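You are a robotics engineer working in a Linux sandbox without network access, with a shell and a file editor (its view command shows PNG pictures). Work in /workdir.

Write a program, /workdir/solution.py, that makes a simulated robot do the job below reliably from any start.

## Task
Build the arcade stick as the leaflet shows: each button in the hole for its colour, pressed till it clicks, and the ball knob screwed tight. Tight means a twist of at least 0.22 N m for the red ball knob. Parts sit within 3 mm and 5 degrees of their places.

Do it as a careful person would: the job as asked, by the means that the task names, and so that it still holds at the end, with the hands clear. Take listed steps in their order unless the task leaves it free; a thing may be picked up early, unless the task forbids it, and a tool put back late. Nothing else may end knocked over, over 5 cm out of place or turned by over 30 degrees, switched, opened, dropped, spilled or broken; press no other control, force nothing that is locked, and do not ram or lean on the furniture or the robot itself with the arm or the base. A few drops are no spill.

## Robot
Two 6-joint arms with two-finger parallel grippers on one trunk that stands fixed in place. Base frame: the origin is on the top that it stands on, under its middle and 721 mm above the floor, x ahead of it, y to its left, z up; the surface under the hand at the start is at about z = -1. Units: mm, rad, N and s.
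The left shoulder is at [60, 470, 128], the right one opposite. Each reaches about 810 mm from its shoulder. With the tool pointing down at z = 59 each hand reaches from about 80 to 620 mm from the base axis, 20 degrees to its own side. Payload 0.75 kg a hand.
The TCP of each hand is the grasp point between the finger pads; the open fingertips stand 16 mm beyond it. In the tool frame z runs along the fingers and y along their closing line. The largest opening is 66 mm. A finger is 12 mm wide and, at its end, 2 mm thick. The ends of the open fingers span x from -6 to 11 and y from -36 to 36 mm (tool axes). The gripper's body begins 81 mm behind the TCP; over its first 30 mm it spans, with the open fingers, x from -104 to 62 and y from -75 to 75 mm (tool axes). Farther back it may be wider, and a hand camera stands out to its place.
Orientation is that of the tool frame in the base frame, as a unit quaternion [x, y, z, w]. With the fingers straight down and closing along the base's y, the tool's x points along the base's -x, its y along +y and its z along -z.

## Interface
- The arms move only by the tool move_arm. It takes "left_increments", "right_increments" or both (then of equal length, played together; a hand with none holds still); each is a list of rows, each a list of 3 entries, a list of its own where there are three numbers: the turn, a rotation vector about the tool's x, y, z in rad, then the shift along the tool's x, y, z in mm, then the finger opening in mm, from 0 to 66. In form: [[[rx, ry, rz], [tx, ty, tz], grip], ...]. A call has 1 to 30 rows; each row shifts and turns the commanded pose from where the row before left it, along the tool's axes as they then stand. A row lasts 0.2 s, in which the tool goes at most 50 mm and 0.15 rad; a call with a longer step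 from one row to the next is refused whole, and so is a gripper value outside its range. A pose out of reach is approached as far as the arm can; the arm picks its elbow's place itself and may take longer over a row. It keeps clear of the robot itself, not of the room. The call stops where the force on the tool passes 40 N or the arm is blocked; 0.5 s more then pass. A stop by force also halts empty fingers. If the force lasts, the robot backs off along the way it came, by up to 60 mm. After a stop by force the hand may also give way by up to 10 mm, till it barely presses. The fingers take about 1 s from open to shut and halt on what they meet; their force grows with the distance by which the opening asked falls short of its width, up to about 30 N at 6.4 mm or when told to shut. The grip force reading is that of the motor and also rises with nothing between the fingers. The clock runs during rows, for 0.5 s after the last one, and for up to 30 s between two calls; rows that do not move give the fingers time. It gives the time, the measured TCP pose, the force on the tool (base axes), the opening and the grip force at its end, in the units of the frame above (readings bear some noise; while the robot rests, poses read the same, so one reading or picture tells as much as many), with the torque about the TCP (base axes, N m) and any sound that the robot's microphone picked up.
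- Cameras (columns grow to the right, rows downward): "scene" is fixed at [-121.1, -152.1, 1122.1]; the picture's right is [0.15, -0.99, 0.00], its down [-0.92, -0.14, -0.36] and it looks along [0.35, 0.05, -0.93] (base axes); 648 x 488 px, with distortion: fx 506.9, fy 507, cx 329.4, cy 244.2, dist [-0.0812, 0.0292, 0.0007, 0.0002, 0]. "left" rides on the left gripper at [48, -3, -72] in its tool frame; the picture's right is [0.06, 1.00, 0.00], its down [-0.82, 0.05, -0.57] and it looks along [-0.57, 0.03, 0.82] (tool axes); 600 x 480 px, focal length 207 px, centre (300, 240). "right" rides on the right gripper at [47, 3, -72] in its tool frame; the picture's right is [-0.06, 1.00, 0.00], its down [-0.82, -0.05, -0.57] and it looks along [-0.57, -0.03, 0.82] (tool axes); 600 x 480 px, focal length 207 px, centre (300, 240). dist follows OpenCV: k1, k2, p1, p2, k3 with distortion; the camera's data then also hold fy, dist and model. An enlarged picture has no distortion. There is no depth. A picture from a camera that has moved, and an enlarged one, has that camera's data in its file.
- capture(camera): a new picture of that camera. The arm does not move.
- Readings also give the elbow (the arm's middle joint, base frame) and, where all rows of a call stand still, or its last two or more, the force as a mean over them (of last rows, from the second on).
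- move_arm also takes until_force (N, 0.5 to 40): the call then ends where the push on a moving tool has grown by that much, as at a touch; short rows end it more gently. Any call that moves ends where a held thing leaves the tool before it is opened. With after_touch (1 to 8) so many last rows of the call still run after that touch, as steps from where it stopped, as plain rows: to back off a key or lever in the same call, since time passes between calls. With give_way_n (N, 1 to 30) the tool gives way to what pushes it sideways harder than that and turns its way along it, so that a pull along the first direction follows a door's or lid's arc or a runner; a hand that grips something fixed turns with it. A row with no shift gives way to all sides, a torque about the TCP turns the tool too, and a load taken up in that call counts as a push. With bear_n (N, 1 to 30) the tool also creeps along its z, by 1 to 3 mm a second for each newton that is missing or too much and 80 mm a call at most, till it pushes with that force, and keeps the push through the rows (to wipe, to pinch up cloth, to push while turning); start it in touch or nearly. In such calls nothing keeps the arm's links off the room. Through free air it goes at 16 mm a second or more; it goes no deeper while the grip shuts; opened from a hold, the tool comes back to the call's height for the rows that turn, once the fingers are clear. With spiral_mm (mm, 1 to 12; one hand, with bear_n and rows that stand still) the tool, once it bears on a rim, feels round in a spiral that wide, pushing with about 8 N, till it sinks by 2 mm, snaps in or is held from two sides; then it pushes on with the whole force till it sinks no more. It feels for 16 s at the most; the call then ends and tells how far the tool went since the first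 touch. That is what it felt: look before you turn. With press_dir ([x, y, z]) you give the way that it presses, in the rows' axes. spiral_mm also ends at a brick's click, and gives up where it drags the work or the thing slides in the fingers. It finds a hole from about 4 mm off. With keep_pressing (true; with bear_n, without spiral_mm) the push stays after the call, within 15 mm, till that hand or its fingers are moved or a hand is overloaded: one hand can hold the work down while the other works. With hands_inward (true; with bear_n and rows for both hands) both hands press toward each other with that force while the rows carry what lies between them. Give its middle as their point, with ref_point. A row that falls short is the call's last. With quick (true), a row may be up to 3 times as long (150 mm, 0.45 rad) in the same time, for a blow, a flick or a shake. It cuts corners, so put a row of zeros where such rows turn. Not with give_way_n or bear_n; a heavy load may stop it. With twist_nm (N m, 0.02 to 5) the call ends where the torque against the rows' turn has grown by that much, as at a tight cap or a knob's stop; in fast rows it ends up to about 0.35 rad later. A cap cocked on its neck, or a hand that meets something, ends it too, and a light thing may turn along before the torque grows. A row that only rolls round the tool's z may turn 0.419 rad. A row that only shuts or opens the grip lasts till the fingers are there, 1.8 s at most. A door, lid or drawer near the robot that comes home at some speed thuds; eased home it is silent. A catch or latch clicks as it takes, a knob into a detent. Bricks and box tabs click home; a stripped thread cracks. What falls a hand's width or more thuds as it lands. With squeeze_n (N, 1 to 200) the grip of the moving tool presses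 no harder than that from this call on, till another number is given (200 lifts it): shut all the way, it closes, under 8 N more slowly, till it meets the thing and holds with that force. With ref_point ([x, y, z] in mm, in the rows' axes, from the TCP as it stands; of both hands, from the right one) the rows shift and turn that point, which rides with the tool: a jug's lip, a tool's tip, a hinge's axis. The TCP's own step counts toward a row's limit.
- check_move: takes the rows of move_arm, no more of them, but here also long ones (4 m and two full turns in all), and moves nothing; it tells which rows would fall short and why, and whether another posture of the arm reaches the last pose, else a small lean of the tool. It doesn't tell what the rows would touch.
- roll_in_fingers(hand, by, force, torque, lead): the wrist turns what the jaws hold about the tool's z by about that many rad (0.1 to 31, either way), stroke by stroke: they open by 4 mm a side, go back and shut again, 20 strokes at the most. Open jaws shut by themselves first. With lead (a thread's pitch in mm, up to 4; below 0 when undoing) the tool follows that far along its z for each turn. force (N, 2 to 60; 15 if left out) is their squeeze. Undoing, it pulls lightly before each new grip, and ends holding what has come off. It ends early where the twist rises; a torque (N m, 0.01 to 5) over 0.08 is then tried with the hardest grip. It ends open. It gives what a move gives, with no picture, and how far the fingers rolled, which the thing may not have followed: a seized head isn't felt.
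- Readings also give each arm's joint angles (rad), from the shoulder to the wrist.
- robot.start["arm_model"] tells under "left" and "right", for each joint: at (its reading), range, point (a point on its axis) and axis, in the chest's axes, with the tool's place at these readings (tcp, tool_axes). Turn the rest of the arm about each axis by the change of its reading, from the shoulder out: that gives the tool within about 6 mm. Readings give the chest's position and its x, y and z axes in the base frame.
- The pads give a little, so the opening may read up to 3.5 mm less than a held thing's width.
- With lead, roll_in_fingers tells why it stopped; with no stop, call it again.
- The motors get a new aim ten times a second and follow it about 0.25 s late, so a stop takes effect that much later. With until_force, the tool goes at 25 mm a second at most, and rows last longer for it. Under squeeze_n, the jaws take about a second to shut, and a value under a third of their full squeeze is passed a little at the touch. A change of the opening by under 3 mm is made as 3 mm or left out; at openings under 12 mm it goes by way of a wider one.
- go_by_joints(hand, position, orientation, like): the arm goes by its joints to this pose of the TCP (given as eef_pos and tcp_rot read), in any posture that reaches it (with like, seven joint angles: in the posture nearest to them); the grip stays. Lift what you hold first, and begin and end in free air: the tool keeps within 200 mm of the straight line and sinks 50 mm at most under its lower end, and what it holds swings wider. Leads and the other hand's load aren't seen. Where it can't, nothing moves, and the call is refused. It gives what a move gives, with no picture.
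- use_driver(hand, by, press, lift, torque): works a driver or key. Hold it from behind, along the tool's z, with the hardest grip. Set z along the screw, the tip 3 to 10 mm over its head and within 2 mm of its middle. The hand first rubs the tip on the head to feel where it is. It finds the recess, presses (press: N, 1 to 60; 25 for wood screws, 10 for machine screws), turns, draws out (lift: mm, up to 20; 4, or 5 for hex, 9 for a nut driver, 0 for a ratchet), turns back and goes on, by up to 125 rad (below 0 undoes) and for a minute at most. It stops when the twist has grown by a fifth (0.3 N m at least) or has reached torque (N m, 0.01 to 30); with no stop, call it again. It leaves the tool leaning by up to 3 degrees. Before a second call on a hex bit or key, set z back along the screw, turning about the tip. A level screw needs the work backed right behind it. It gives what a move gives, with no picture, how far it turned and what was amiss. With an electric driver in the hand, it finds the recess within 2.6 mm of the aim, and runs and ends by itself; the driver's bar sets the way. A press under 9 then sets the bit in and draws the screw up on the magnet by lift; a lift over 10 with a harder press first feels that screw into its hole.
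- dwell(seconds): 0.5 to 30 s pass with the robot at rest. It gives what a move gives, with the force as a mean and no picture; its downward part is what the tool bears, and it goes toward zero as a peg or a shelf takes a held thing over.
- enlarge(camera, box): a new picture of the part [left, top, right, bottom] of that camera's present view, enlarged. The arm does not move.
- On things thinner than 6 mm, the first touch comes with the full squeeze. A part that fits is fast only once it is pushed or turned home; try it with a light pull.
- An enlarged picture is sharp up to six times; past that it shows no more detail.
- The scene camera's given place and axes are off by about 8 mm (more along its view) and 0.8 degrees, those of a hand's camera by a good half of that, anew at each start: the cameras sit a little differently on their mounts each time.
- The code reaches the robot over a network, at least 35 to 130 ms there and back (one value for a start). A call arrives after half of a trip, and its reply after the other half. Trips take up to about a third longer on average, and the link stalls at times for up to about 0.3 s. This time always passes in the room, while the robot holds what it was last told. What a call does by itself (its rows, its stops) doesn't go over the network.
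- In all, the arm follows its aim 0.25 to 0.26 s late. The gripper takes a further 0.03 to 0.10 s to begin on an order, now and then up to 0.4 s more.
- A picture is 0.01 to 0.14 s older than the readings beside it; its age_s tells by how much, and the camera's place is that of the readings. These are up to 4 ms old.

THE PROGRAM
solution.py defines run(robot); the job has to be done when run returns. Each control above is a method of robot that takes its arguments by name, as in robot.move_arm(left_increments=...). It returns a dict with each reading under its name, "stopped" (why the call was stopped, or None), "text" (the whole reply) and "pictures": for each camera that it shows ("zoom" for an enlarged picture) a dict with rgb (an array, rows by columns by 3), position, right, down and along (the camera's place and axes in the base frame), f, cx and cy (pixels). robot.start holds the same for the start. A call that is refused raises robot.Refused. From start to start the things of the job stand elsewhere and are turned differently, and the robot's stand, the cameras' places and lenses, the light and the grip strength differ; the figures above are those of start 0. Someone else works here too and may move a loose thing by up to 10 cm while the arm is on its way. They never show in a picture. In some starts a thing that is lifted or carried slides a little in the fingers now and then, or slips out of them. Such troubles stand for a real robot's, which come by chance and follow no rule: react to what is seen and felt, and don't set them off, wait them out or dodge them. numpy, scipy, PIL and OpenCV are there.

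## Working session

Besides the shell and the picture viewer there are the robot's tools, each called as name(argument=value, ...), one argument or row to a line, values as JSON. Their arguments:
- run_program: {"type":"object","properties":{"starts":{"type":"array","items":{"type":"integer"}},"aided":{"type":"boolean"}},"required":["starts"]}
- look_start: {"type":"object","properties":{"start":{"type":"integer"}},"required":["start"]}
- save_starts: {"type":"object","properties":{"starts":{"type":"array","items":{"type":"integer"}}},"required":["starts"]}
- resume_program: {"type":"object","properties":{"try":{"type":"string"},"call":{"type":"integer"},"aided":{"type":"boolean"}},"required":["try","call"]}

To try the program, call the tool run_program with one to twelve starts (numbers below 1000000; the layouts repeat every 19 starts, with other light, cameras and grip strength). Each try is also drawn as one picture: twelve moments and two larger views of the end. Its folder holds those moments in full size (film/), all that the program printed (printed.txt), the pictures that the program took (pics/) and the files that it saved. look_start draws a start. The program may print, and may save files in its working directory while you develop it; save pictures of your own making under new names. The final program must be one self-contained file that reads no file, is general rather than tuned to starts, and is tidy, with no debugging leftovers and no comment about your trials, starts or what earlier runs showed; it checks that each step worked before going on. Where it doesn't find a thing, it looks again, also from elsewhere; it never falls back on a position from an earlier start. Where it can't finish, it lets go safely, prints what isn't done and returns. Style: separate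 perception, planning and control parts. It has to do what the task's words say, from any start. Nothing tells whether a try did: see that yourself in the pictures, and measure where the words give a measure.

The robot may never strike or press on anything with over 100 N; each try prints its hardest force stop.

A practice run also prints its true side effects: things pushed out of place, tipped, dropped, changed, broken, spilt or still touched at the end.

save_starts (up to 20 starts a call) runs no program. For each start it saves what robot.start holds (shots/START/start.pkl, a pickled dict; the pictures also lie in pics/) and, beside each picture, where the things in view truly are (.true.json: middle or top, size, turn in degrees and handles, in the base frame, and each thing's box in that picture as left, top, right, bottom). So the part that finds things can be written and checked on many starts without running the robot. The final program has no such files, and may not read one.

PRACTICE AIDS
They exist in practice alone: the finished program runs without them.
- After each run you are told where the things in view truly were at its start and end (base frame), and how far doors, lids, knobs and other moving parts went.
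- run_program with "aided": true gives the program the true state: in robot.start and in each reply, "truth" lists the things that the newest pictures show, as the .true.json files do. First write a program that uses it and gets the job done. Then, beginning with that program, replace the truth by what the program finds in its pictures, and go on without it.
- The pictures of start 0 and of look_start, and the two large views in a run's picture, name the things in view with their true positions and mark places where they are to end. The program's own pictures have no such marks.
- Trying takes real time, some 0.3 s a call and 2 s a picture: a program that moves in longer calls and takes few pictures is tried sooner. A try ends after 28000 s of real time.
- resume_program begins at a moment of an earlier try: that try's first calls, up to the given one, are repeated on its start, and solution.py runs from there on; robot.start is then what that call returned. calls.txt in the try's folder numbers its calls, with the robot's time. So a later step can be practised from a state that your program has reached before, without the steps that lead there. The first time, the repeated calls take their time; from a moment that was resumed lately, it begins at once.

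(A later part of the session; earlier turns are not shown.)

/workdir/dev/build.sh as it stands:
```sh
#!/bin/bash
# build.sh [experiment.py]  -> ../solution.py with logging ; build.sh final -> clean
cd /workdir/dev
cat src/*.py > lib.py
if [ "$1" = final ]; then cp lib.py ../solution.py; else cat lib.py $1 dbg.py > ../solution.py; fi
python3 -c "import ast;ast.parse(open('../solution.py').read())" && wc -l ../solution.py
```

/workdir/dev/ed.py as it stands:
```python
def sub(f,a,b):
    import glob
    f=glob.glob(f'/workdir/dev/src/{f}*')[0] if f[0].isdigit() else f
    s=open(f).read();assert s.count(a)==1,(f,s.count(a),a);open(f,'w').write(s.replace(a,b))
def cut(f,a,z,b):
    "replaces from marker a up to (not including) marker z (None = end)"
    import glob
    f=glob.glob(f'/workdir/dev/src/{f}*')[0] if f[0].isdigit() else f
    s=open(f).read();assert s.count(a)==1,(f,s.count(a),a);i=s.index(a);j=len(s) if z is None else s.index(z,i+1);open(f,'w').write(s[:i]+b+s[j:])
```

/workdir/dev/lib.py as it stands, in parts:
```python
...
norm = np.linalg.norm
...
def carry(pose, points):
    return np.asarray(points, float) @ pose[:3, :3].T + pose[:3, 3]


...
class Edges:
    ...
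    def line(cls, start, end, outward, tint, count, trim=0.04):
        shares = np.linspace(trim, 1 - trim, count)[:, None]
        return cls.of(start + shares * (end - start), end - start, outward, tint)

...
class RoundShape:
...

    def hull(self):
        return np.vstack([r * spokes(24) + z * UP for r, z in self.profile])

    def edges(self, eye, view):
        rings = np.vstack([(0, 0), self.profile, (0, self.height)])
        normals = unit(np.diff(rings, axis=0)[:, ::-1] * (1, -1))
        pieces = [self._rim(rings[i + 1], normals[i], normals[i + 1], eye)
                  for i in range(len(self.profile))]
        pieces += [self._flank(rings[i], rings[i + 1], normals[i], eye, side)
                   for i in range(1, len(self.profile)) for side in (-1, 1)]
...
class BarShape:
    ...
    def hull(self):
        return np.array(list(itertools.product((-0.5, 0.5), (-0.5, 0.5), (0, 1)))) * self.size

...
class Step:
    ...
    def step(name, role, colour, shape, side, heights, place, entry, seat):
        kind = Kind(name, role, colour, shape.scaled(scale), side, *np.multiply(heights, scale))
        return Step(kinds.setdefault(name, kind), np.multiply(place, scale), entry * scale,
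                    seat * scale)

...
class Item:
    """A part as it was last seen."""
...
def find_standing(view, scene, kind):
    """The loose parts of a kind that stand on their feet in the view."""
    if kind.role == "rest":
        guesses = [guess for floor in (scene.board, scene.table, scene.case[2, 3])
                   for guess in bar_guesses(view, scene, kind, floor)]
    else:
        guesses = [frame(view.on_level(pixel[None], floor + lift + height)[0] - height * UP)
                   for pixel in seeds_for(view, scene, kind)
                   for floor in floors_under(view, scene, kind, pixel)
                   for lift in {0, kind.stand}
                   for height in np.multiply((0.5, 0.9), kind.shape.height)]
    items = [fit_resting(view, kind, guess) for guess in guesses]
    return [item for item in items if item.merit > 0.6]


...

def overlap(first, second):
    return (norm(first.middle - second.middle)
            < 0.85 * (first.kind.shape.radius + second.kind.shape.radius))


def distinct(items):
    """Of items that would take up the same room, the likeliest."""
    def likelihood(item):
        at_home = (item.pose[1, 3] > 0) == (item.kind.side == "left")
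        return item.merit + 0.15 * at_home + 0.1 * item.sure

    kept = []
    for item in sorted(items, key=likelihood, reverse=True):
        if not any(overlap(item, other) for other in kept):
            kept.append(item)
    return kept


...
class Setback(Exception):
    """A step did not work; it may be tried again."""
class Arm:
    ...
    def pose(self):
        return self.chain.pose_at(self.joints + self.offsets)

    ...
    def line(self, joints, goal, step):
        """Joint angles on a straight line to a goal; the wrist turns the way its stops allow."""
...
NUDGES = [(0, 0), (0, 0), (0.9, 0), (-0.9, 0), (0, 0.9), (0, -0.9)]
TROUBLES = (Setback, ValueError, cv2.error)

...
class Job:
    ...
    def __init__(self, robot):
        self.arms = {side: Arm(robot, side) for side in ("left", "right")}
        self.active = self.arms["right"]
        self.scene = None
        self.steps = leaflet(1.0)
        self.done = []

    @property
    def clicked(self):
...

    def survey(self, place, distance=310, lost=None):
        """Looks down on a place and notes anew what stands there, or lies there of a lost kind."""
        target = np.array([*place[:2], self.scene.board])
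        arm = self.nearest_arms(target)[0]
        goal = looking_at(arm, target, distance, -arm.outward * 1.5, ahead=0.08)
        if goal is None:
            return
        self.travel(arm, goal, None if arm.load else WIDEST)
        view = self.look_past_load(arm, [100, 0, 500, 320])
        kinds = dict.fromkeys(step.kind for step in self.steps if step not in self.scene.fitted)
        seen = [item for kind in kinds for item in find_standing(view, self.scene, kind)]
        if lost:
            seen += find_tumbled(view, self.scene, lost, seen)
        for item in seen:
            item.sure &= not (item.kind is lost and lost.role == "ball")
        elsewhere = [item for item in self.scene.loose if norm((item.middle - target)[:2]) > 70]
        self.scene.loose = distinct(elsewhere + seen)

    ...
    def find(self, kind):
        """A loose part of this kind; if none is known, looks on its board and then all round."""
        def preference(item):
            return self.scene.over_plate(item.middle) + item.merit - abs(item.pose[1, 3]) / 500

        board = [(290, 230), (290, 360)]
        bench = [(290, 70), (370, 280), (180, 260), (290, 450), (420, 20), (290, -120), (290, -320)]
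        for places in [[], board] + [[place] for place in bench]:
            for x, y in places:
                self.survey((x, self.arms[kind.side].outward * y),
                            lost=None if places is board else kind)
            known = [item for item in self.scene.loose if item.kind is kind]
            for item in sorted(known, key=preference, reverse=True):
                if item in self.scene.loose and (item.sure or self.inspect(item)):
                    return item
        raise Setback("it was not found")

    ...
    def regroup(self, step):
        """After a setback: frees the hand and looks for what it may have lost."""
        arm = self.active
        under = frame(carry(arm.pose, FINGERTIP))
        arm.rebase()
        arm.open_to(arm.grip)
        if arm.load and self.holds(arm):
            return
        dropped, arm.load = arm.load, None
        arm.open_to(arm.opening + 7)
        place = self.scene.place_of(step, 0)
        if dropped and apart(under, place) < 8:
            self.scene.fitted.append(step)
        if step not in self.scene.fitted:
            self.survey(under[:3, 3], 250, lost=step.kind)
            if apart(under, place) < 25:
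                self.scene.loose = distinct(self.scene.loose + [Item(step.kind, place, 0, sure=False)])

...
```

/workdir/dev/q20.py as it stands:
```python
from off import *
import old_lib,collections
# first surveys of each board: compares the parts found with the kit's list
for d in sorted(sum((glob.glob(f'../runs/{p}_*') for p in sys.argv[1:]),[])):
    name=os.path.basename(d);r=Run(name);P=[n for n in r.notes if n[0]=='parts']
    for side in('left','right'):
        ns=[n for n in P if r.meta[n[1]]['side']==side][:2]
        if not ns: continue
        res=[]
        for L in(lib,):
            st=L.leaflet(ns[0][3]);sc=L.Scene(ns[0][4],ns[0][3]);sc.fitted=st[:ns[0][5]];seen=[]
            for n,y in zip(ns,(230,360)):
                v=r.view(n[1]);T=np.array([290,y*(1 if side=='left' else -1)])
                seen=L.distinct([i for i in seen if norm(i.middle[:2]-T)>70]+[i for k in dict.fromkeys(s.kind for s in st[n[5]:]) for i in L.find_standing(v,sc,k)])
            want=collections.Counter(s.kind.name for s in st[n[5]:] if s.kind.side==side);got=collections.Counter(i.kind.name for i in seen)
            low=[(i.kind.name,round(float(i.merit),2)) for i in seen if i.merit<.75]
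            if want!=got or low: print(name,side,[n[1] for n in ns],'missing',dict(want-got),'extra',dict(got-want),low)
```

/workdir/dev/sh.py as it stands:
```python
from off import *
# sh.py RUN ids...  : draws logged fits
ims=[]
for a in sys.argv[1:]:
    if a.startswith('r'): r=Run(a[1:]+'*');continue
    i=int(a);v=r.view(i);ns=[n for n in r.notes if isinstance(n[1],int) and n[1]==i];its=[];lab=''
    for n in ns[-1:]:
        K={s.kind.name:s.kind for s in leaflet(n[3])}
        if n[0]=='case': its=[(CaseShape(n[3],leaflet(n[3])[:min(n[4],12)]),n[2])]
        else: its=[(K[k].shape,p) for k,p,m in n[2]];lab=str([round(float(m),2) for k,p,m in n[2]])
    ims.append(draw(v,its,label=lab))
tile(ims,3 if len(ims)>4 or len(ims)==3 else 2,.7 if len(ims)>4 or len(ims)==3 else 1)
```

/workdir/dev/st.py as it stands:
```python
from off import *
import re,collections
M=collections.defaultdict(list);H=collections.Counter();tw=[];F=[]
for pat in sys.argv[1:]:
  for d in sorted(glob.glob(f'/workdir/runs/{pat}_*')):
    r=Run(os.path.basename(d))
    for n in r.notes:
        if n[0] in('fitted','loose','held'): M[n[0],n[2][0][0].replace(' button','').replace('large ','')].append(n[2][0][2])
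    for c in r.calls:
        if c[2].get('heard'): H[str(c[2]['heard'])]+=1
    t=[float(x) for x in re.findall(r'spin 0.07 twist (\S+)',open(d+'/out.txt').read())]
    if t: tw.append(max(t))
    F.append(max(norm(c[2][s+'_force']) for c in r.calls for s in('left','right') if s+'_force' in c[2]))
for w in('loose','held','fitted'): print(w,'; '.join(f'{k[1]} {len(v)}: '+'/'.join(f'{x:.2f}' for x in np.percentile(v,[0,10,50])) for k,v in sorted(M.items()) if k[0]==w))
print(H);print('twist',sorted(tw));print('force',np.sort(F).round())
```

```bash
cd /workdir/dev && python3 - <<'E'
from ed import *
sub('20','''    def hull(self):
        return carry(self.pose, self.kind.shape.hull())
''','''    def hull(self):
        return carry(self.pose, self.kind.shape.hull())

    def core_near(self, point):
        """The middle of a turned part; of the bar, the nearest place on its middle line."""
        half = self.kind.shape.hull()[:, 0].max() - self.kind.shape.radius
        along = self.pose[:3, 0]
        return self.middle + along * np.clip((point - self.middle) @ along, -half, half)
''')
cut('20','def overlap(first','def distinct','''def overlap(first, second):
    core = first.core_near(second.middle)
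    return (norm(core - second.core_near(core))
            < 0.85 * (first.kind.shape.radius + second.kind.shape.radius))


''')
sub('20','''    return [item for item in items if item.merit > 0.6]''','''    return [item for item in items if item.merit > (0.5 if kind.role == "rest" else 0.6)]''')
sub('50','''TROUBLES = (''','''VIEWPOINTS = [(310, 0), (260, 0.6), (350, -0.4)]  # distance and turn; each vain search changes it
TROUBLES = (''')
sub('50','''        self.done = []
''','''        self.done = []
        self.vain_searches = 0
''')
sub('50','def survey(self, place, distance=310, lost=None):','def survey(self, place, distance, turn, lost=None):')
sub('50','-arm.outward * 1.5, ahead=0.08)','arm.outward * (turn - 1.5), ahead=0.08)')
sub('50','''        for places in [[], board] + [[place] for place in bench]:
            for x, y in places:
                self.survey((x, self.arms[kind.side].outward * y),
''','''        distance, turn = VIEWPOINTS[self.vain_searches % len(VIEWPOINTS)]
        for places in [[], board] + [[place] for place in bench]:
            for x, y in places:
                self.survey((x, self.arms[kind.side].outward * y), distance, turn,
''')
sub('50','''        raise Setback("it was not found")''','''        self.vain_searches += 1
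        raise Setback("it was not found")''')
sub('50','self.survey(under[:3, 3], 250, lost=step.kind)','self.survey(under[:3, 3], 250, 0, lost=step.kind)')
sub('50','''                self.scene.loose = distinct(self.scene.loose + [Item(step.kind, place, 0, sure=False)])''','''                suspected = Item(step.kind, place, 0, sure=False)
                self.scene.loose = distinct(self.scene.loose + [suspected])''')
E
./build.sh; awk 'length>100' lib.py; python3 q20.py 029 034 036 | grep -v 'missing {} extra {} \[(.wrist rest., 0.[67][0-9]*)\]'; cat e7.py
```

```text
2230 ../solution.py
029_start17 left [56, 58] missing {} extra {'dust washer': 1} [('dust washer', 0.71)]
034_start109 left [50, 52] missing {} extra {'shaft sleeve': 1} [('shaft sleeve', 0.64)]
036_start113 left [50, 52] missing {} extra {} [('small white button', 0.62)]

_PLAN = [None]
def _drop(kw):
    "_PLAN = [calls with load to let pass, share of the rows]"
    j = _JOB[0]
    if not j or not _PLAN[0] or not j.active.load: return
    rows = kw.get(j.active.side + '_increments')
    if not rows or not any(norm(r[1]) > .01 for r in rows): return
    _PLAN[0][0] -= 1
    if _PLAN[0][0] >= 0: return
    k = min(int(len(rows) * _PLAN[0][1]), len(rows) - 1); _PLAN[0] = None
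    del rows[k + 2:]
    for r in rows[k:]: r[2] = float(j.active.opening + 6)
    return True
_ci = CaseShape.__init__
CaseShape.__init__ = lambda s, scale, buttons=(): _ci(s, scale)
def _work(job):
    rng = np.random.default_rng(int(job.arms['left'].offsets[1] * 1e6) % 100000)
    for n in STEPS:
        step = job.steps[n]
        _PLAN[0] = [[0, .9], [1, rng.uniform(.1, .8)], [1, 1], [3, .5]][rng.choice([0, 1, 1, 1, 2, 3])]
        try: job.fit(step)
        except Setback as e: print(f'FAILED {e}'); job.withdraw()
    job.done = job.steps
Job.work = _work
_print = print; _SAID = set()
def print(*a, **k):
    if not k and a[0] in _SAID: return
    _SAID.add(a[0])
    if k or not any(w in str(a[0]) for w in ('stopped on its way', 'met something')): _print(*a, **k)
NUDGES = NUDGES[:2]
STEPS = [15]
```

run_program(
  starts=[112,120,121,123,125,126,127,129,130,131,132,133],
  aided=true,
)

```text
start 112: the program ran to its end; ended at 882 s after 733 calls; force stops 0; side effects: none; picture: runs/037_start112/film.png
truly, at the start (base frame, mm): arcade stick case middle [268.0, 23.0, 43.0], turned -72.0 degrees; wrist rest middle [306.0, 296.0, 15.0], turned -78.0 degrees; dust washer middle [248.0, 237.0, 15.0], turned -78.0 degrees; shaft sleeve middle [238.0, 286.0, 21.0], turned -78.0 degrees; small white button middle [162.0, 243.0, 22.0], turned -78.0 degrees; small black button middle [144.0, 330.0, 22.0], turned -78.0 degrees; small black button middle [171.0, 199.0, 22.0], turned -78.0 degrees; small white button middle [153.0, 286.0, 22.0], turned -78.0 degrees; large red button middle [340.0, -374.0, 22.0], turned -78.0 degrees; large yellow button middle [245.0, -265.0, 22.0], turned -78.0 degrees; large blue button middle [395.0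, -297.0, 22.0], turned -78.0 degrees; large green button middle [272.0, -389.0, 22.0], turned -78.0 degrees; large blue button middle [313.0, -250.0, 22.0], turned -78.0 degrees; large green button middle [382.0, -235.0, 22.0], turned -78.0 degrees; large red button middle [258.0, -327.0, 22.0], turned -78.0 degrees; large yellow button middle [327.0, -312.0, 22.0], turned -78.0 degrees
truly, at the end (base frame, mm): arcade stick case middle [268.0, 23.0, 43.0], turned -72.0 degrees; wrist rest middle [214.0, -38.0, 51.0], turned -72.0 degrees; dust washer middle [242.0, 105.0, 46.0], turned -70.0 degrees; shaft sleeve middle [242.0, 104.0, 62.0], turned -68.0 degrees; small white button middle [329.0, 55.0, 41.0], turned -49.0 degrees; small black button middle [352.0, -16.0, 41.0], turned -68.0 degrees; small black button middle [341.0, 20.0, 41.0], turned -100.0 degrees; small white button middle [363.0, -51.0, 41.0], turned -104.0 degrees; large red button middle [271.0, -40.0, 41.0], turned -2.0 degrees; large yellow button middle [297.0, 9.0, 41.0], turned -52.0 degrees; large blue button middle [236.0, 31.0, 41.0], turned -145.0 degrees; large green button middle [259.0, -3.0, 41.0], turned -151.0 degrees; large blue button middle [309.0, -27.0, 41.0], turned -37.0 degrees; large green button middle [316.0, -66.0, 41.0], turned -46.0 degrees; large red button middle [275.0, 43.0, 41.0], turned -38.0 degrees; large yellow button middle [277.0, -79.0, 41.0], turned -85.0 degrees
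The arcade stick is built.
calls 734 sim 881.9 real 1140 cpu 41

start 120: the program ran to its end; ended at 938 s after 808 calls; force stops 0; side effects: none; picture: runs/037_start120/film.png
truly, at the start (base frame, mm): arcade stick case middle [261.0, 31.0, 36.0], turned -114.0 degrees; wrist rest middle [396.0, 338.0, 6.0], turned -98.0 degrees; dust washer middle [318.0, 301.0, 7.0], turned -98.0 degrees; shaft sleeve middle [326.0, 353.0, 13.0], turned -98.0 degrees; small white button middle [237.0, 338.0, 15.0], turned -98.0 degrees; small black button middle [250.0, 429.0, 15.0], turned -98.0 degrees; small black button middle [230.0, 293.0, 15.0], turned -98.0 degrees; small white button middle [244.0, 384.0, 15.0], turned -98.0 degrees; large red button middle [172.0, -293.0, 15.0], turned -100.0 degrees; large yellow button middle [121.0, -166.0, 15.0], turned -100.0 degrees; large blue button middle [254.0, -249.0, 15.0], turned -100.0 degrees; large green button middle [100.0, -280.0, 15.0], turned -100.0 degrees; large blue button middle [193.0, -179.0, 15.0], turned -100.0 degrees; large green button middle [265.0, -192.0, 15.0], turned -100.0 degrees; large red button middle [111.0, -223.0, 15.0], turned -100.0 degrees; large yellow button middle [183.0, -236.0, 15.0], turned -100.0 degrees
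truly, at the end (base frame, mm): arcade stick case middle [261.0, 32.0, 36.0], turned -113.0 degrees; wrist rest middle [178.0, 21.0, 45.0], turned -113.0 degrees; dust washer middle [296.0, 112.0, 39.0], turned -60.0 degrees; shaft sleeve middle [296.0, 112.0, 55.0], turned -85.0 degrees; small white button middle [331.0, 14.0, 34.0], turned -62.0 degrees; small black button middle [300.0, -56.0, 34.0], turned -91.0 degrees; small black button middle [315.0, -21.0, 34.0], turned -91.0 degrees; small white button middle [285.0, -91.0, 34.0], turned -173.0 degrees; large red button middle [220.0, -19.0, 34.0], turned -69.0 degrees; large yellow button middle [275.0, 1.0, 34.0], turned -103.0 degrees; large blue button middle [242.0, 59.0, 34.0], turned -39.0 degrees; large green button middle [236.0, 17.0, 34.0], turned -80.0 degrees; large blue button middle [259.0, -36.0, 34.0], turned -124.0 degrees; large green button middle [238.0, -71.0, 34.0], turned -107.0 degrees; large red button middle [280.0, 42.0, 34.0], turned -124.0 degrees; large yellow button middle [199.0, -54.0, 34.0], turned -163.0 degrees
The arcade stick is built.
calls 809 sim 937.9 real 1223 cpu 39

start 121: the program ran to its end; ended at 933 s after 775 calls; force stops 0; side effects: none; picture: runs/037_start121/film.png
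truly, at the start (base frame, mm): arcade stick case middle [298.0, 32.0, 42.0], turned -71.0 degrees; wrist rest middle [383.0, 313.0, 13.0], turned -85.0 degrees; dust washer middle [315.0, 259.0, 14.0], turned -85.0 degrees; shaft sleeve middle [311.0, 312.0, 20.0], turned -85.0 degrees; small white button middle [227.0, 276.0, 21.0], turned -85.0 degrees; small black button middle [219.0, 368.0, 21.0], turned -85.0 degrees; small black button middle [231.0, 230.0, 21.0], turned -85.0 degrees; small white button middle [223.0, 322.0, 21.0], turned -85.0 degrees; large red button middle [334.0, -351.0, 21.0], turned -85.0 degrees; large yellow button middle [249.0, -244.0, 21.0], turned -85.0 degrees; large blue button middle [405.0, -287.0, 21.0], turned -85.0 degrees; large green button middle [259.0, -358.0, 21.0], turned -85.0 degrees; large blue button middle [324.0, -237.0, 21.0], turned -85.0 degrees; large green button middle [400.0, -230.0, 21.0], turned -85.0 degrees; large red button middle [254.0, -301.0, 21.0], turned -85.0 degrees; large yellow button middle [329.0, -294.0, 21.0], turned -85.0 degrees
truly, at the end (base frame, mm): arcade stick case middle [298.0, 32.0, 42.0], turned -71.0 degrees; wrist rest middle [243.0, -32.0, 51.0], turned -71.0 degrees; dust washer middle [270.0, 116.0, 46.0], turned -76.0 degrees; shaft sleeve middle [270.0, 115.0, 62.0], turned -80.0 degrees; small white button middle [362.0, 66.0, 41.0], turned -62.0 degrees; small black button middle [386.0, -7.0, 41.0], turned -127.0 degrees; small black button middle [374.0, 30.0, 41.0], turned -105.0 degrees; small white button middle [399.0, -43.0, 41.0], turned -83.0 degrees; large red button middle [302.0, -33.0, 41.0], turned -7.0 degrees; large yellow button middle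 [329.0, 18.0, 41.0], turned -56.0 degrees; large blue button middle [265.0, 39.0, 41.0], turned -149.0 degrees; large green button middle [289.0, 5.0, 41.0], turned -171.0 degrees; large blue button middle [342.0, -20.0, 41.0], turned -47.0 degrees; large green button middle [350.0, -60.0, 41.0], turned -44.0 degrees; large red button middle [305.0, 53.0, 41.0], turned -119.0 degrees; large yellow button middle [310.0, -73.0, 41.0], turned -100.0 degrees
The arcade stick is built.
calls 776 sim 932.6 real 1221 cpu 41

start 123: the program ran to its end; ended at 896 s after 744 calls; force stops 0; side effects: none; picture: runs/037_start123/film.png
truly, at the start (base frame, mm): arcade stick case middle [293.0, 20.0, 41.0], turned -94.0 degrees; wrist rest middle [377.0, 325.0, 12.0], turned -84.0 degrees; dust washer middle [309.0, 269.0, 12.0], turned -84.0 degrees; shaft sleeve middle [304.0, 323.0, 18.0], turned -84.0 degrees; small white button middle [219.0, 285.0, 20.0], turned -84.0 degrees; small black button middle [210.0, 378.0, 20.0], turned -84.0 degrees; small black button middle [224.0, 239.0, 20.0], turned -84.0 degrees; small white button middle [215.0, 332.0, 20.0], turned -84.0 degrees; large red button middle [310.0, -342.0, 20.0], turned -87.0 degrees; large yellow button middle [222.0, -219.0, 20.0], turned -87.0 degrees; large blue button middle [386.0, -273.0, 20.0], turned -87.0 degrees; large green button middle [230.0, -347.0, 20.0], turned -87.0 degrees; large blue button middle [302.0, -214.0, 20.0], turned -87.0 degrees; large green button middle [382.0, -209.0, 20.0], turned -87.0 degrees; large red button middle [226.0, -283.0, 20.0], turned -87.0 degrees; large yellow button middle [306.0, -278.0, 20.0], turned -87.0 degrees
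truly, at the end (base frame, mm): arcade stick case middle [293.0, 20.0, 41.0], turned -94.0 degrees; wrist rest middle [217.0, -18.0, 50.0], turned -93.0 degrees; dust washer middle [299.0, 110.0, 45.0], turned -112.0 degrees; shaft sleeve middle [299.0, 110.0, 61.0], turned -74.0 degrees; small white button middle [366.0, 27.0, 40.0], turned -82.0 degrees; small black button middle [361.0, -50.0, 40.0], turned -110.0 degrees; small black button middle [363.0, -11.0, 40.0], turned -129.0 degrees; small white button middle [358.0, -89.0, 40.0], turned -110.0 degrees; large red button middle [271.0, -43.0, 40.0], turned -29.0 degrees; large yellow button middle [317.0, -5.0, 40.0], turned -45.0 degrees; large blue button middle [265.0, 40.0, 40.0], turned 0.0 degrees; large green button middle [274.0, -2.0, 40.0], turned -16.0 degrees; large blue button middle [314.0, -45.0, 40.0], turned -76.0 degrees; large green button middle [306.0, -86.0, 40.0], turned -68.0 degrees; large red button middle [308.0, 37.0, 40.0], turned -101.0 degrees; large yellow button middle [263.0, -83.0, 40.0], turned -111.0 degrees
The arcade stick is built.
calls 745 sim 896.1 real 1157 cpu 42

start 125: the program ran to its end; ended at 910 s after 731 calls; force stops 0; side effects: none; picture: runs/037_start125/film.png
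truly, at the start (base frame, mm): arcade stick case middle [224.0, 53.0, 41.0], turned -89.0 degrees; wrist rest middle [395.0, 308.0, 11.0], turned -110.0 degrees; dust washer middle [309.0, 287.0, 12.0], turned -110.0 degrees; shaft sleeve middle [327.0, 338.0, 18.0], turned -110.0 degrees; small white button middle [235.0, 341.0, 19.0], turned -110.0 degrees; small black button middle [267.0, 429.0, 19.0], turned -110.0 degrees; small black button middle [219.0, 297.0, 19.0], turned -110.0 degrees; small white button middle [251.0, 385.0, 19.0], turned -110.0 degrees; large red button middle [133.0, -290.0, 19.0], turned -103.0 degrees; large yellow button middle [91.0, -156.0, 19.0], turned -103.0 degrees; large blue button middle [215.0, -248.0, 19.0], turned -103.0 degrees; large green button middle [64.0, -274.0, 19.0], turned -103.0 degrees; large blue button middle [160.0, -173.0, 19.0], turned -103.0 degrees; large green button middle [229.0, -189.0, 19.0], turned -103.0 degrees; large red button middle [77.0, -215.0, 19.0], turned -103.0 degrees; large yellow button middle [146.0, -231.0, 19.0], turned -103.0 degrees
truly, at the end (base frame, mm): arcade stick case middle [224.0, 53.0, 41.0], turned -89.0 degrees; wrist rest middle [151.0, 8.0, 50.0], turned -88.0 degrees; dust washer middle [221.0, 144.0, 44.0], turned -58.0 degrees; shaft sleeve middle [221.0, 144.0, 61.0], turned -106.0 degrees; small white button middle [296.0, 67.0, 39.0], turned -112.0 degrees; small black button middle [298.0, -11.0, 39.0], turned -100.0 degrees; small black button middle [297.0, 28.0, 39.0], turned -85.0 degrees; small white button middle [299.0, -50.0, 39.0], turned -131.0 degrees; large red button middle [208.0, -12.0, 39.0], turned -51.0 degrees; large yellow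 button middle [250.0, 31.0, 39.0], turned -57.0 degrees; large blue button middle [194.0, 70.0, 39.0], turned 178.0 degrees; large green button middle [207.0, 30.0, 39.0], turned -58.0 degrees; large blue button middle [251.0, -10.0, 39.0], turned -99.0 degrees; large green button middle [246.0, -52.0, 39.0], turned -87.0 degrees; large red button middle [237.0, 71.0, 39.0], turned -138.0 degrees; large yellow button middle [203.0, -53.0, 39.0], turned -151.0 degrees
The arcade stick is built.
calls 732 sim 909.5 real 1182 cpu 39

start 126: the program ran to its end; ended at 898 s after 755 calls; force stops 0; side effects: none; picture: runs/037_start126/film.png
truly, at the start (base frame, mm): arcade stick case middle [280.0, -25.0, 40.0], turned -80.0 degrees; wrist rest middle [397.0, 300.0, 10.0], turned -89.0 degrees; dust washer middle [325.0, 251.0, 11.0], turned -89.0 degrees; shaft sleeve middle [324.0, 304.0, 17.0], turned -89.0 degrees; small white button middle [238.0, 275.0, 19.0], turned -89.0 degrees; small black button middle [236.0, 367.0, 19.0], turned -89.0 degrees; small black button middle [239.0, 228.0, 19.0], turned -89.0 degrees; small white button middle [237.0, 321.0, 19.0], turned -89.0 degrees; large red button middle [312.0, -360.0, 19.0], turned -90.0 degrees; large yellow button middle [242.0, -246.0, 19.0], turned -90.0 degrees; large blue button middle [382.0, -303.0, 19.0], turned -90.0 degrees; large green button middle [242.0, -360.0, 19.0], turned -90.0 degrees; large blue button middle [312.0, -246.0, 19.0], turned -90.0 degrees; large green button middle [382.0, -246.0, 19.0], turned -90.0 degrees; large red button middle [242.0, -303.0, 19.0], turned -90.0 degrees; large yellow button middle [312.0, -303.0, 19.0], turned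 -90.0 degrees
truly, at the end (base frame, mm): arcade stick case middle [280.0, -25.0, 40.0], turned -80.0 degrees; wrist rest middle [215.0, -80.0, 49.0], turned -80.0 degrees; dust washer middle [265.0, 63.0, 43.0], turned -101.0 degrees; shaft sleeve middle [265.0, 63.0, 60.0], turned -85.0 degrees; small white button middle [348.0, -1.0, 38.0], turned -70.0 degrees; small black button middle [361.0, -78.0, 38.0], turned -69.0 degrees; small black button middle [355.0, -39.0, 38.0], turned -52.0 degrees; small white button middle [368.0, -116.0, 38.0], turned -96.0 degrees; large red button middle [273.0, -91.0, 38.0], turned -12.0 degrees; large yellow button middle [308.0, -43.0, 38.0], turned -70.0 degrees; large blue button middle [248.0, -12.0, 38.0], turned -119.0 degrees; large green button middle [266.0, -51.0, 38.0], turned -6.0 degrees; large blue button middle [315.0, -83.0, 38.0], turned -67.0 degrees; large green button middle [316.0, -124.0, 38.0], turned -73.0 degrees; large red button middle [290.0, -5.0, 38.0], turned -141.0 degrees; large yellow button middle [274.0, -132.0, 38.0], turned -120.0 degrees
The arcade stick is built.
calls 756 sim 897.5 real 1177 cpu 43

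start 127: the program ran to its end; ended at 917 s after 768 calls; force stops 0; side effects: none; picture: runs/037_start127/film.png
truly, at the start (base frame, mm): arcade stick case middle [287.0, -3.0, 35.0], turned -87.0 degrees; wrist rest middle [354.0, 302.0, 7.0], turned -90.0 degrees; dust washer middle [284.0, 255.0, 8.0], turned -90.0 degrees; shaft sleeve middle [284.0, 306.0, 14.0], turned -90.0 degrees; small white button middle [200.0, 278.0, 15.0], turned -90.0 degrees; small black button middle [200.0, 367.0, 15.0], turned -90.0 degrees; small black button middle [201.0, 233.0, 15.0], turned -90.0 degrees; small white button middle [200.0, 323.0, 15.0], turned -90.0 degrees; large red button middle [329.0, -350.0, 15.0], turned -86.0 degrees; large yellow button middle [241.0, -243.0, 15.0], turned -86.0 degrees; large blue button middle [404.0, -287.0, 15.0], turned -86.0 degrees; large green button middle [250.0, -356.0, 15.0], turned -86.0 degrees; large blue button middle [320.0, -237.0, 15.0], turned -86.0 degrees; large green button middle [399.0, -231.0, 15.0], turned -86.0 degrees; large red button middle [246.0, -299.0, 15.0], turned -86.0 degrees; large yellow button middle [325.0, -293.0, 15.0], turned -86.0 degrees
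truly, at the end (base frame, mm): arcade stick case middle [287.0, -3.0, 35.0], turned -87.0 degrees; wrist rest middle [219.0, -49.0, 44.0], turned -87.0 degrees; dust washer middle [282.0, 83.0, 39.0], turned -105.0 degrees; shaft sleeve middle [282.0, 83.0, 54.0], turned -81.0 degrees; small white button middle [355.0, 12.0, 34.0], turned -80.0 degrees; small black button middle [359.0, -62.0, 34.0], turned -93.0 degrees; small black button middle [357.0, -25.0, 34.0], turned -120.0 degrees; small white button middle [361.0, -99.0, 34.0], turned -122.0 degrees; large red button middle [274.0, -65.0, 34.0], turned -15.0 degrees; large yellow button middle [312.0, -24.0, 34.0], turned -78.0 degrees; large blue button middle [258.0, 12.0, 34.0], turned -105.0 degrees; large green button middle [271.0, -26.0, 34.0], turned -2.0 degrees; large blue button middle [315.0, -63.0, 34.0], turned -60.0 degrees; large green button middle [311.0, -102.0, 34.0], turned -67.0 degrees; large red button middle [299.0, 15.0, 34.0], turned -8.0 degrees; red ball knob middle [282.0, 83.0, 84.0], turned 116.0 degrees
large red button: it is not where it was seen
The arcade stick is built.
calls 769 sim 916.6 real 1213 cpu 44

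start 129: the program ran to its end; ended at 910 s after 747 calls; force stops 0; side effects: none; picture: runs/037_start129/film.png
truly, at the start (base frame, mm): arcade stick case middle [257.0, -11.0, 37.0], turned -92.0 degrees; wrist rest middle [347.0, 291.0, 8.0], turned -83.0 degrees; dust washer middle [284.0, 236.0, 9.0], turned -83.0 degrees; shaft sleeve middle [277.0, 287.0, 15.0], turned -83.0 degrees; small white button middle [198.0, 249.0, 16.0], turned -83.0 degrees; small black button middle [186.0, 337.0, 16.0], turned -83.0 degrees; small black button middle [204.0, 205.0, 16.0], turned -83.0 degrees; small white button middle [192.0, 293.0, 16.0], turned -83.0 degrees; large red button middle [314.0, -380.0, 17.0], turned -83.0 degrees; large yellow button middle [227.0, -268.0, 17.0], turned -83.0 degrees; large blue button middle [380.0, -311.0, 17.0], turned -83.0 degrees; large green button middle [241.0, -389.0, 17.0], turned -83.0 degrees; large blue button middle [300.0, -259.0, 17.0], turned -83.0 degrees; large green button middle [373.0, -251.0, 17.0], turned -83.0 degrees; large red button middle [234.0, -329.0, 17.0], turned -83.0 degrees; large yellow button middle [307.0, -320.0, 17.0], turned -83.0 degrees
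truly, at the end (base frame, mm): arcade stick case middle [257.0, -11.0, 37.0], turned -92.0 degrees; wrist rest middle [185.0, -50.0, 45.0], turned -92.0 degrees; dust washer middle [260.0, 75.0, 40.0], turned -100.0 degrees; shaft sleeve middle [260.0, 75.0, 56.0], turned -80.0 degrees; small white button middle [326.0, -2.0, 35.0], turned -118.0 degrees; small black button middle [323.0, -76.0, 35.0], turned -48.0 degrees; small black button middle [324.0, -39.0, 35.0], turned -54.0 degrees; small white button middle [322.0, -113.0, 35.0], turned -65.0 degrees; large red button middle [238.0, -71.0, 35.0], turned -25.0 degrees; large yellow button middle [280.0, -34.0, 35.0], turned -82.0 degrees; large blue button middle [230.0, 7.0, 35.0], turned -168.0 degrees; large green button middle [239.0, -32.0, 35.0], turned 12.0 degrees; large blue button middle [279.0, -73.0, 35.0], turned -62.0 degrees; large green button middle [272.0, -111.0, 35.0], turned -79.0 degrees; large red button middle [270.0, 6.0, 35.0], turned -65.0 degrees; large yellow button middle [231.0, -110.0, 35.0], turned -109.0 degrees
The arcade stick is built.
calls 748 sim 909.6 real 1140 cpu 42

start 130: the program ran to its end; ended at 910 s after 743 calls; force stops 0; side effects: none; picture: runs/037_start130/film.png
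truly, at the start (base frame, mm): arcade stick case middle [274.0, -11.0, 38.0], turned -64.0 degrees; wrist rest middle [289.0, 339.0, 10.0], turned -55.0 degrees; dust washer middle [259.0, 260.0, 11.0], turned -55.0 degrees; shaft sleeve middle [229.0, 302.0, 16.0], turned -55.0 degrees; small white button middle [175.0, 231.0, 18.0], turned -55.0 degrees; small black button middle [123.0, 305.0, 18.0], turned -55.0 degrees; small black button middle [201.0, 194.0, 18.0], turned -55.0 degrees; small white button middle [149.0, 268.0, 18.0], turned -55.0 degrees; large red button middle [360.0, -358.0, 19.0], turned -76.0 degrees; large yellow button middle [258.0, -258.0, 19.0], turned -76.0 degrees; large blue button middle [417.0, -281.0, 19.0], turned -76.0 degrees; large green button middle [288.0, -376.0, 19.0], turned -76.0 degrees; large blue button middle [330.0, -240.0, 19.0], turned -76.0 degrees; large green button middle [402.0, -222.0, 19.0], turned -76.0 degrees; large red button middle [273.0, -317.0, 19.0], turned -76.0 degrees; large yellow button middle [345.0, -299.0, 19.0], turned -76.0 degrees
truly, at the end (base frame, mm): arcade stick case middle [274.0, -11.0, 38.0], turned -64.0 degrees; wrist rest middle [229.0, -80.0, 47.0], turned -64.0 degrees; dust washer middle [236.0, 66.0, 42.0], turned -46.0 degrees; shaft sleeve middle [236.0, 67.0, 58.0], turned -46.0 degrees; small white button middle [381.0, -71.0, 37.0], turned -58.0 degrees; small black button middle [365.0, -38.0, 37.0], turned -63.0 degrees; small black button middle [348.0, -4.0, 37.0], turned -70.0 degrees; small white button middle [332.0, 30.0, 37.0], turned -14.0 degrees; large red button middle [287.0, -74.0, 37.0], turned -167.0 degrees; large yellow button middle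 [306.0, -20.0, 37.0], turned -39.0 degrees; large blue button middle [242.0, -8.0, 37.0], turned -137.0 degrees; large green button middle [269.0, -39.0, 37.0], turned -153.0 degrees; large blue button middle [324.0, -56.0, 37.0], turned -29.0 degrees; large green button middle [336.0, -94.0, 37.0], turned -36.0 degrees; large red button middle [279.0, 10.0, 37.0], turned -143.0 degrees; large yellow button middle [299.0, -112.0, 37.0], turned -71.0 degrees
The arcade stick is built.
calls 744 sim 909.7 real 1168 cpu 42

start 131: the program ran to its end; ended at 925 s after 769 calls; force stops 0; side effects: none; picture: runs/037_start131/film.png
truly, at the start (base frame, mm): arcade stick case middle [268.0, 23.0, 43.0], turned -72.0 degrees; wrist rest middle [306.0, 296.0, 15.0], turned -78.0 degrees; dust washer middle [248.0, 237.0, 15.0], turned -78.0 degrees; shaft sleeve middle [238.0, 286.0, 21.0], turned -78.0 degrees; small white button middle [162.0, 243.0, 22.0], turned -78.0 degrees; small black button middle [144.0, 330.0, 22.0], turned -78.0 degrees; small black button middle [171.0, 199.0, 22.0], turned -78.0 degrees; small white button middle [153.0, 286.0, 22.0], turned -78.0 degrees; large red button middle [340.0, -374.0, 22.0], turned -78.0 degrees; large yellow button middle [245.0, -265.0, 22.0], turned -78.0 degrees; large blue button middle [395.0, -297.0, 22.0], turned -78.0 degrees; large green button middle [272.0, -389.0, 22.0], turned -78.0 degrees; large blue button middle [313.0, -250.0, 22.0], turned -78.0 degrees; large green button middle [382.0, -235.0, 22.0], turned -78.0 degrees; large red button middle [258.0, -327.0, 22.0], turned -78.0 degrees; large yellow button middle [327.0, -312.0, 22.0], turned -78.0 degrees
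truly, at the end (base frame, mm): arcade stick case middle [268.0, 23.0, 43.0], turned -72.0 degrees; wrist rest middle [214.0, -38.0, 51.0], turned -72.0 degrees; dust washer middle [241.0, 105.0, 46.0], turned -70.0 degrees; shaft sleeve middle [242.0, 104.0, 62.0], turned -67.0 degrees; small white button middle [329.0, 55.0, 41.0], turned -47.0 degrees; small black button middle [352.0, -16.0, 41.0], turned -120.0 degrees; small black button middle [341.0, 20.0, 41.0], turned -49.0 degrees; small white button middle [363.0, -51.0, 41.0], turned -62.0 degrees; large red button middle [271.0, -40.0, 41.0], turned -2.0 degrees; large yellow button middle [297.0, 9.0, 41.0], turned -52.0 degrees; large blue button middle [236.0, 31.0, 41.0], turned -104.0 degrees; large green button middle [259.0, -3.0, 41.0], turned -151.0 degrees; large blue button middle [309.0, -27.0, 41.0], turned -37.0 degrees; large green button middle [316.0, -66.0, 41.0], turned -45.0 degrees; large red button middle [275.0, 43.0, 41.0], turned -38.0 degrees; large yellow button middle [277.0, -79.0, 41.0], turned -85.0 degrees
The arcade stick is built.
calls 770 sim 924.6 real 1205 cpu 42

start 132: the program ran to its end; ended at 921 s after 785 calls; force stops 0; side effects: none; picture: runs/037_start132/film.png
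truly, at the start (base frame, mm): arcade stick case middle [213.0, -23.0, 40.0], turned -95.0 degrees; wrist rest middle [254.0, 273.0, 11.0], turned -77.0 degrees; dust washer middle [196.0, 210.0, 12.0], turned -77.0 degrees; shaft sleeve middle [184.0, 261.0, 17.0], turned -77.0 degrees; small white button middle [107.0, 214.0, 19.0], turned -77.0 degrees; small black button middle [86.0, 303.0, 19.0], turned -77.0 degrees; small black button middle [117.0, 170.0, 19.0], turned -77.0 degrees; small white button middle [96.0, 259.0, 19.0], turned -77.0 degrees; large red button middle [305.0, -392.0, 19.0], turned -77.0 degrees; large yellow button middle [207.0, -295.0, 19.0], turned -77.0 degrees; large blue button middle [363.0, -318.0, 19.0], turned -77.0 degrees; large green button middle [234.0, -409.0, 19.0], turned -77.0 degrees; large blue button middle [278.0, -278.0, 19.0], turned -77.0 degrees; large green button middle [349.0, -261.0, 19.0], turned -77.0 degrees; large red button middle [220.0, -352.0, 19.0], turned -77.0 degrees; large yellow button middle [291.0, -335.0, 19.0], turned -77.0 degrees
truly, at the end (base frame, mm): arcade stick case middle [212.0, -22.0, 40.0], turned -94.0 degrees; wrist rest middle [137.0, -60.0, 49.0], turned -94.0 degrees; dust washer middle [218.0, 65.0, 43.0], turned -77.0 degrees; shaft sleeve middle [218.0, 65.0, 59.0], turned -62.0 degrees; small white button middle [283.0, -16.0, 38.0], turned -64.0 degrees; small black button middle [277.0, -91.0, 38.0], turned 19.0 degrees; small black button middle [280.0, -54.0, 38.0], turned -85.0 degrees; small white button middle [274.0, -129.0, 38.0], turned -33.0 degrees; large red button middle [190.0, -83.0, 38.0], turned -104.0 degrees; large yellow button middle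 [235.0, -46.0, 38.0], turned -58.0 degrees; large blue button middle [185.0, -3.0, 38.0], turned -120.0 degrees; large green button middle [193.0, -43.0, 38.0], turned -154.0 degrees; large blue button middle [232.0, -86.0, 38.0], turned -60.0 degrees; large green button middle [223.0, -126.0, 38.0], turned -66.0 degrees; large red button middle [226.0, -6.0, 38.0], turned -121.0 degrees; large yellow button middle [182.0, -123.0, 38.0], turned -105.0 degrees
The arcade stick is built.
calls 786 sim 921.0 real 1181 cpu 44

start 133: the program ran to its end; ended at 924 s after 794 calls; force stops 0; side effects: none; picture: runs/037_start133/film.png
truly, at the start (base frame, mm): arcade stick case middle [302.0, 5.0, 43.0], turned -71.0 degrees; wrist rest middle [321.0, 312.0, 14.0], turned -79.0 degrees; dust washer middle [260.0, 252.0, 15.0], turned -79.0 degrees; shaft sleeve middle [250.0, 304.0, 21.0], turned -79.0 degrees; small white button middle [172.0, 260.0, 22.0], turned -79.0 degrees; small black button middle [154.0, 350.0, 22.0], turned -79.0 degrees; small black button middle [180.0, 216.0, 22.0], turned -79.0 degrees; small white button middle [163.0, 305.0, 22.0], turned -79.0 degrees; large red button middle [344.0, -356.0, 22.0], turned -79.0 degrees; large yellow button middle [250.0, -251.0, 22.0], turned -79.0 degrees; large blue button middle [404.0, -283.0, 22.0], turned -79.0 degrees; large green button middle [273.0, -370.0, 22.0], turned -79.0 degrees; large blue button middle [321.0, -237.0, 22.0], turned -79.0 degrees; large green button middle [392.0, -223.0, 22.0], turned -79.0 degrees; large red button middle [261.0, -310.0, 22.0], turned -79.0 degrees; large yellow button middle [333.0, -296.0, 22.0], turned -79.0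 degrees
truly, at the end (base frame, mm): arcade stick case middle [301.0, 6.0, 43.0], turned -71.0 degrees; wrist rest middle [247.0, -58.0, 52.0], turned -71.0 degrees; dust washer middle [273.0, 88.0, 46.0], turned 93.0 degrees; shaft sleeve middle [273.0, 88.0, 62.0], turned 39.0 degrees; small white button middle [364.0, 39.0, 41.0], turned -41.0 degrees; small black button middle [389.0, -32.0, 41.0], turned -108.0 degrees; small black button middle [376.0, 4.0, 41.0], turned -88.0 degrees; small white button middle [401.0, -68.0, 41.0], turned -63.0 degrees; large red button middle [306.0, -59.0, 41.0], turned -1.0 degrees; large yellow button middle [332.0, -8.0, 41.0], turned -50.0 degrees; large blue button middle [269.0, 13.0, 41.0], turned -129.0 degrees; large green button middle [293.0, -21.0, 41.0], turned 7.0 degrees; large blue button middle [345.0, -45.0, 41.0], turned -43.0 degrees; large green button middle [353.0, -85.0, 41.0], turned -44.0 degrees; large red button middle [308.0, 26.0, 41.0], turned -37.0 degrees; large yellow button middle [313.0, -98.0, 41.0], turned -84.0 degrees
large red button: it is not where it was seen
The arcade stick is built.
calls 795 sim 924.3 real 1240 cpu 46
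```

```bash
cd /workdir/dev; python3 st.py 037; grep SETBACK ../runs/037_*/out.txt | cut -c9-150
```

```text
loose ball knob 12: 1.00/1.00/1.00; blue 24: 0.81/0.86/0.97; dust washer 12: 0.88/0.92/0.94; green 24: 0.88/0.91/0.98; red 26: 0.00/0.91/0.97; shaft sleeve 12: 1.00/1.00/1.00; small black 30: 0.80/0.86/0.93; small white 35: 0.93/1.00/1.00; wrist rest 12: 0.85/0.88/0.93; yellow 24: 0.96/1.00/1.00
held ball knob 36: 0.81/0.90/0.98; blue 48: 0.95/0.96/0.98; dust washer 24: 0.96/0.98/1.00; green 48: 0.67/0.83/0.98; red 48: 0.89/0.94/0.96; shaft sleeve 24: 0.92/0.95/1.00; small black 60: 0.77/0.89/0.96; small white 70: 0.73/0.80/0.91; wrist rest 24: 0.82/0.86/0.92; yellow 48: 0.75/0.87/0.94
fitted ball knob 126: 0.99/1.00/1.00; dust washer 12: 0.77/0.79/0.86; shaft sleeve 12: 0.90/1.00/1.00; wrist rest 12: 0.62/0.67/0.81
Counter({'snap': 144})
twist [0.37, 0.41, 0.42, 0.42, 0.44, 0.45, 0.46, 0.46, 0.46, 0.48, 0.53, 0.54]
force [23. 24. 24. 24. 24. 25. 26. 26. 27. 30. 31. 33.]
037_start127/out.txt:[ 252  308.5] SETBACK it is not where it was seen
037_start133/out.txt:[ 249  299.1] SETBACK it is not where it was seen
```

```bash
cd /workdir/dev && W=420 ./lg 037_start127 240 262 'parts|STEP|SETBACK|take|loose'; W=420 ./lg 037_start133 238 258 'parts|STEP|SETBACK|take|loose'; python3 sh.py r037_start127 249 252 r037_start133 246 249 2>&1 | tail -1
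```

```text
245 === STEP 4 large red button ck 245
247 parts 247 [('dust washer',285,261,1,1.0),('shaft sleeve',284,311,-0,1.0),('ball knob',283,362,-1,1.0),('yellow',246,-237,0,1.0),('yellow',330,-287,0,1.0),('blue',325,-230,-0,1.0),('green',405,-224,-1,1.0),('blue',409,-281,-1,0.97),('red',250,-294,-1,0.97),('wrist rest',354,307,-0,0.82)]
249 parts 249 [('dust washer',285,261,1,1.0),('shaft sleeve',284,311,-0,1.0),('ball knob',283,362,-1,1.0),('yellow',246,-237,0,1.0),('yellow',330,-287,0,1.0),('blue',325,-230,-0,1.0),('green',405,-224,-1,1.0),('green',256,-350,1,1.0),('blue',409,-281,-1,0.97),('red',252,-293,-0,0.97),('red',336,-343,-0,0.89),('wrist rest',354,307,-0,0.82)]
249 take right [251.5,-292.6,-0.5] heading 72.8 lean 0.0
252 loose 252 0.0 d [-0,-0.1,0.2] over board 0.0
252 SETBACK it is not where it was seen
257 parts 257 [('dust washer',285,261,1,1.0),('shaft sleeve',284,311,-0,1.0),('ball knob',283,362,-1,1.0),('yellow',330,-287,0,1.0),('blue',325,-230,-0,1.0),('green',405,-224,-1,1.0),('blue',410,-281,-1,1.0),('red',335,-345,-1,0.99),('green',255,-351,-0,0.97),('yellow',246,-237,1,0.95),('red',295,-270,-1,0.9),('wrist rest',354,307,-0,0.82)]
257 take right [294.5,-269.7,-0.7] heading 10.5 lean 0.0
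260 loose 260 1.0 d [1,-1,-0.1] over board -0.6
242 === STEP 4 large red button ck 242
244 parts 244 [('dust washer',264,253,7,1.0),('ball knob',244,355,5,1.0),('yellow',250,-249,8,1.0),('blue',321,-237,8,1.0),('green',393,-224,7,0.99),('shaft sleeve',254,304,6,0.98),('red',260,-310,7,0.98),('yellow',332,-297,8,0.93),('blue',404,-284,7,0.86),('wrist rest',326,312,5,0.78)]
246 parts 246 [('dust washer',264,253,7,1.0),('ball knob',244,355,5,1.0),('yellow',250,-249,8,1.0),('blue',321,-237,8,1.0),('red',262,-308,7,1.0),('green',273,-369,9,1.0),('green',393,-224,7,0.99),('shaft sleeve',254,304,6,0.98),('blue',406,-283,7,0.96),('yellow',334,-296,8,0.96),('red',345,-356,7,0.86),('wrist rest',326,312,5,0.78)]
246 take right [262,-308,6.8] heading 68.7 lean 0.0
249 loose 249 0.01 d [6.5,3.1,0.4] over board 0.0
249 SETBACK it is not where it was seen
254 parts 254 [('dust washer',264,253,7,1.0),('ball knob',244,355,5,1.0),('blue',321,-237,8,1.0),('blue',406,-284,6,0.99),('green',393,-224,7,0.99),('shaft sleeve',254,304,6,0.98),('green',272,-370,7,0.96),('yellow',334,-296,8,0.96),('yellow',251,-250,8,0.95),('red',291,-319,7,0.94),('red',344,-357,7,0.94),('wrist rest',326,312,5,0.78)]
254 take right [291,-318.9,7.4] heading 63.2 lean 0.0
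257 loose 257 0.95 d [1.4,0.3,-0.5] over board -0.3
```

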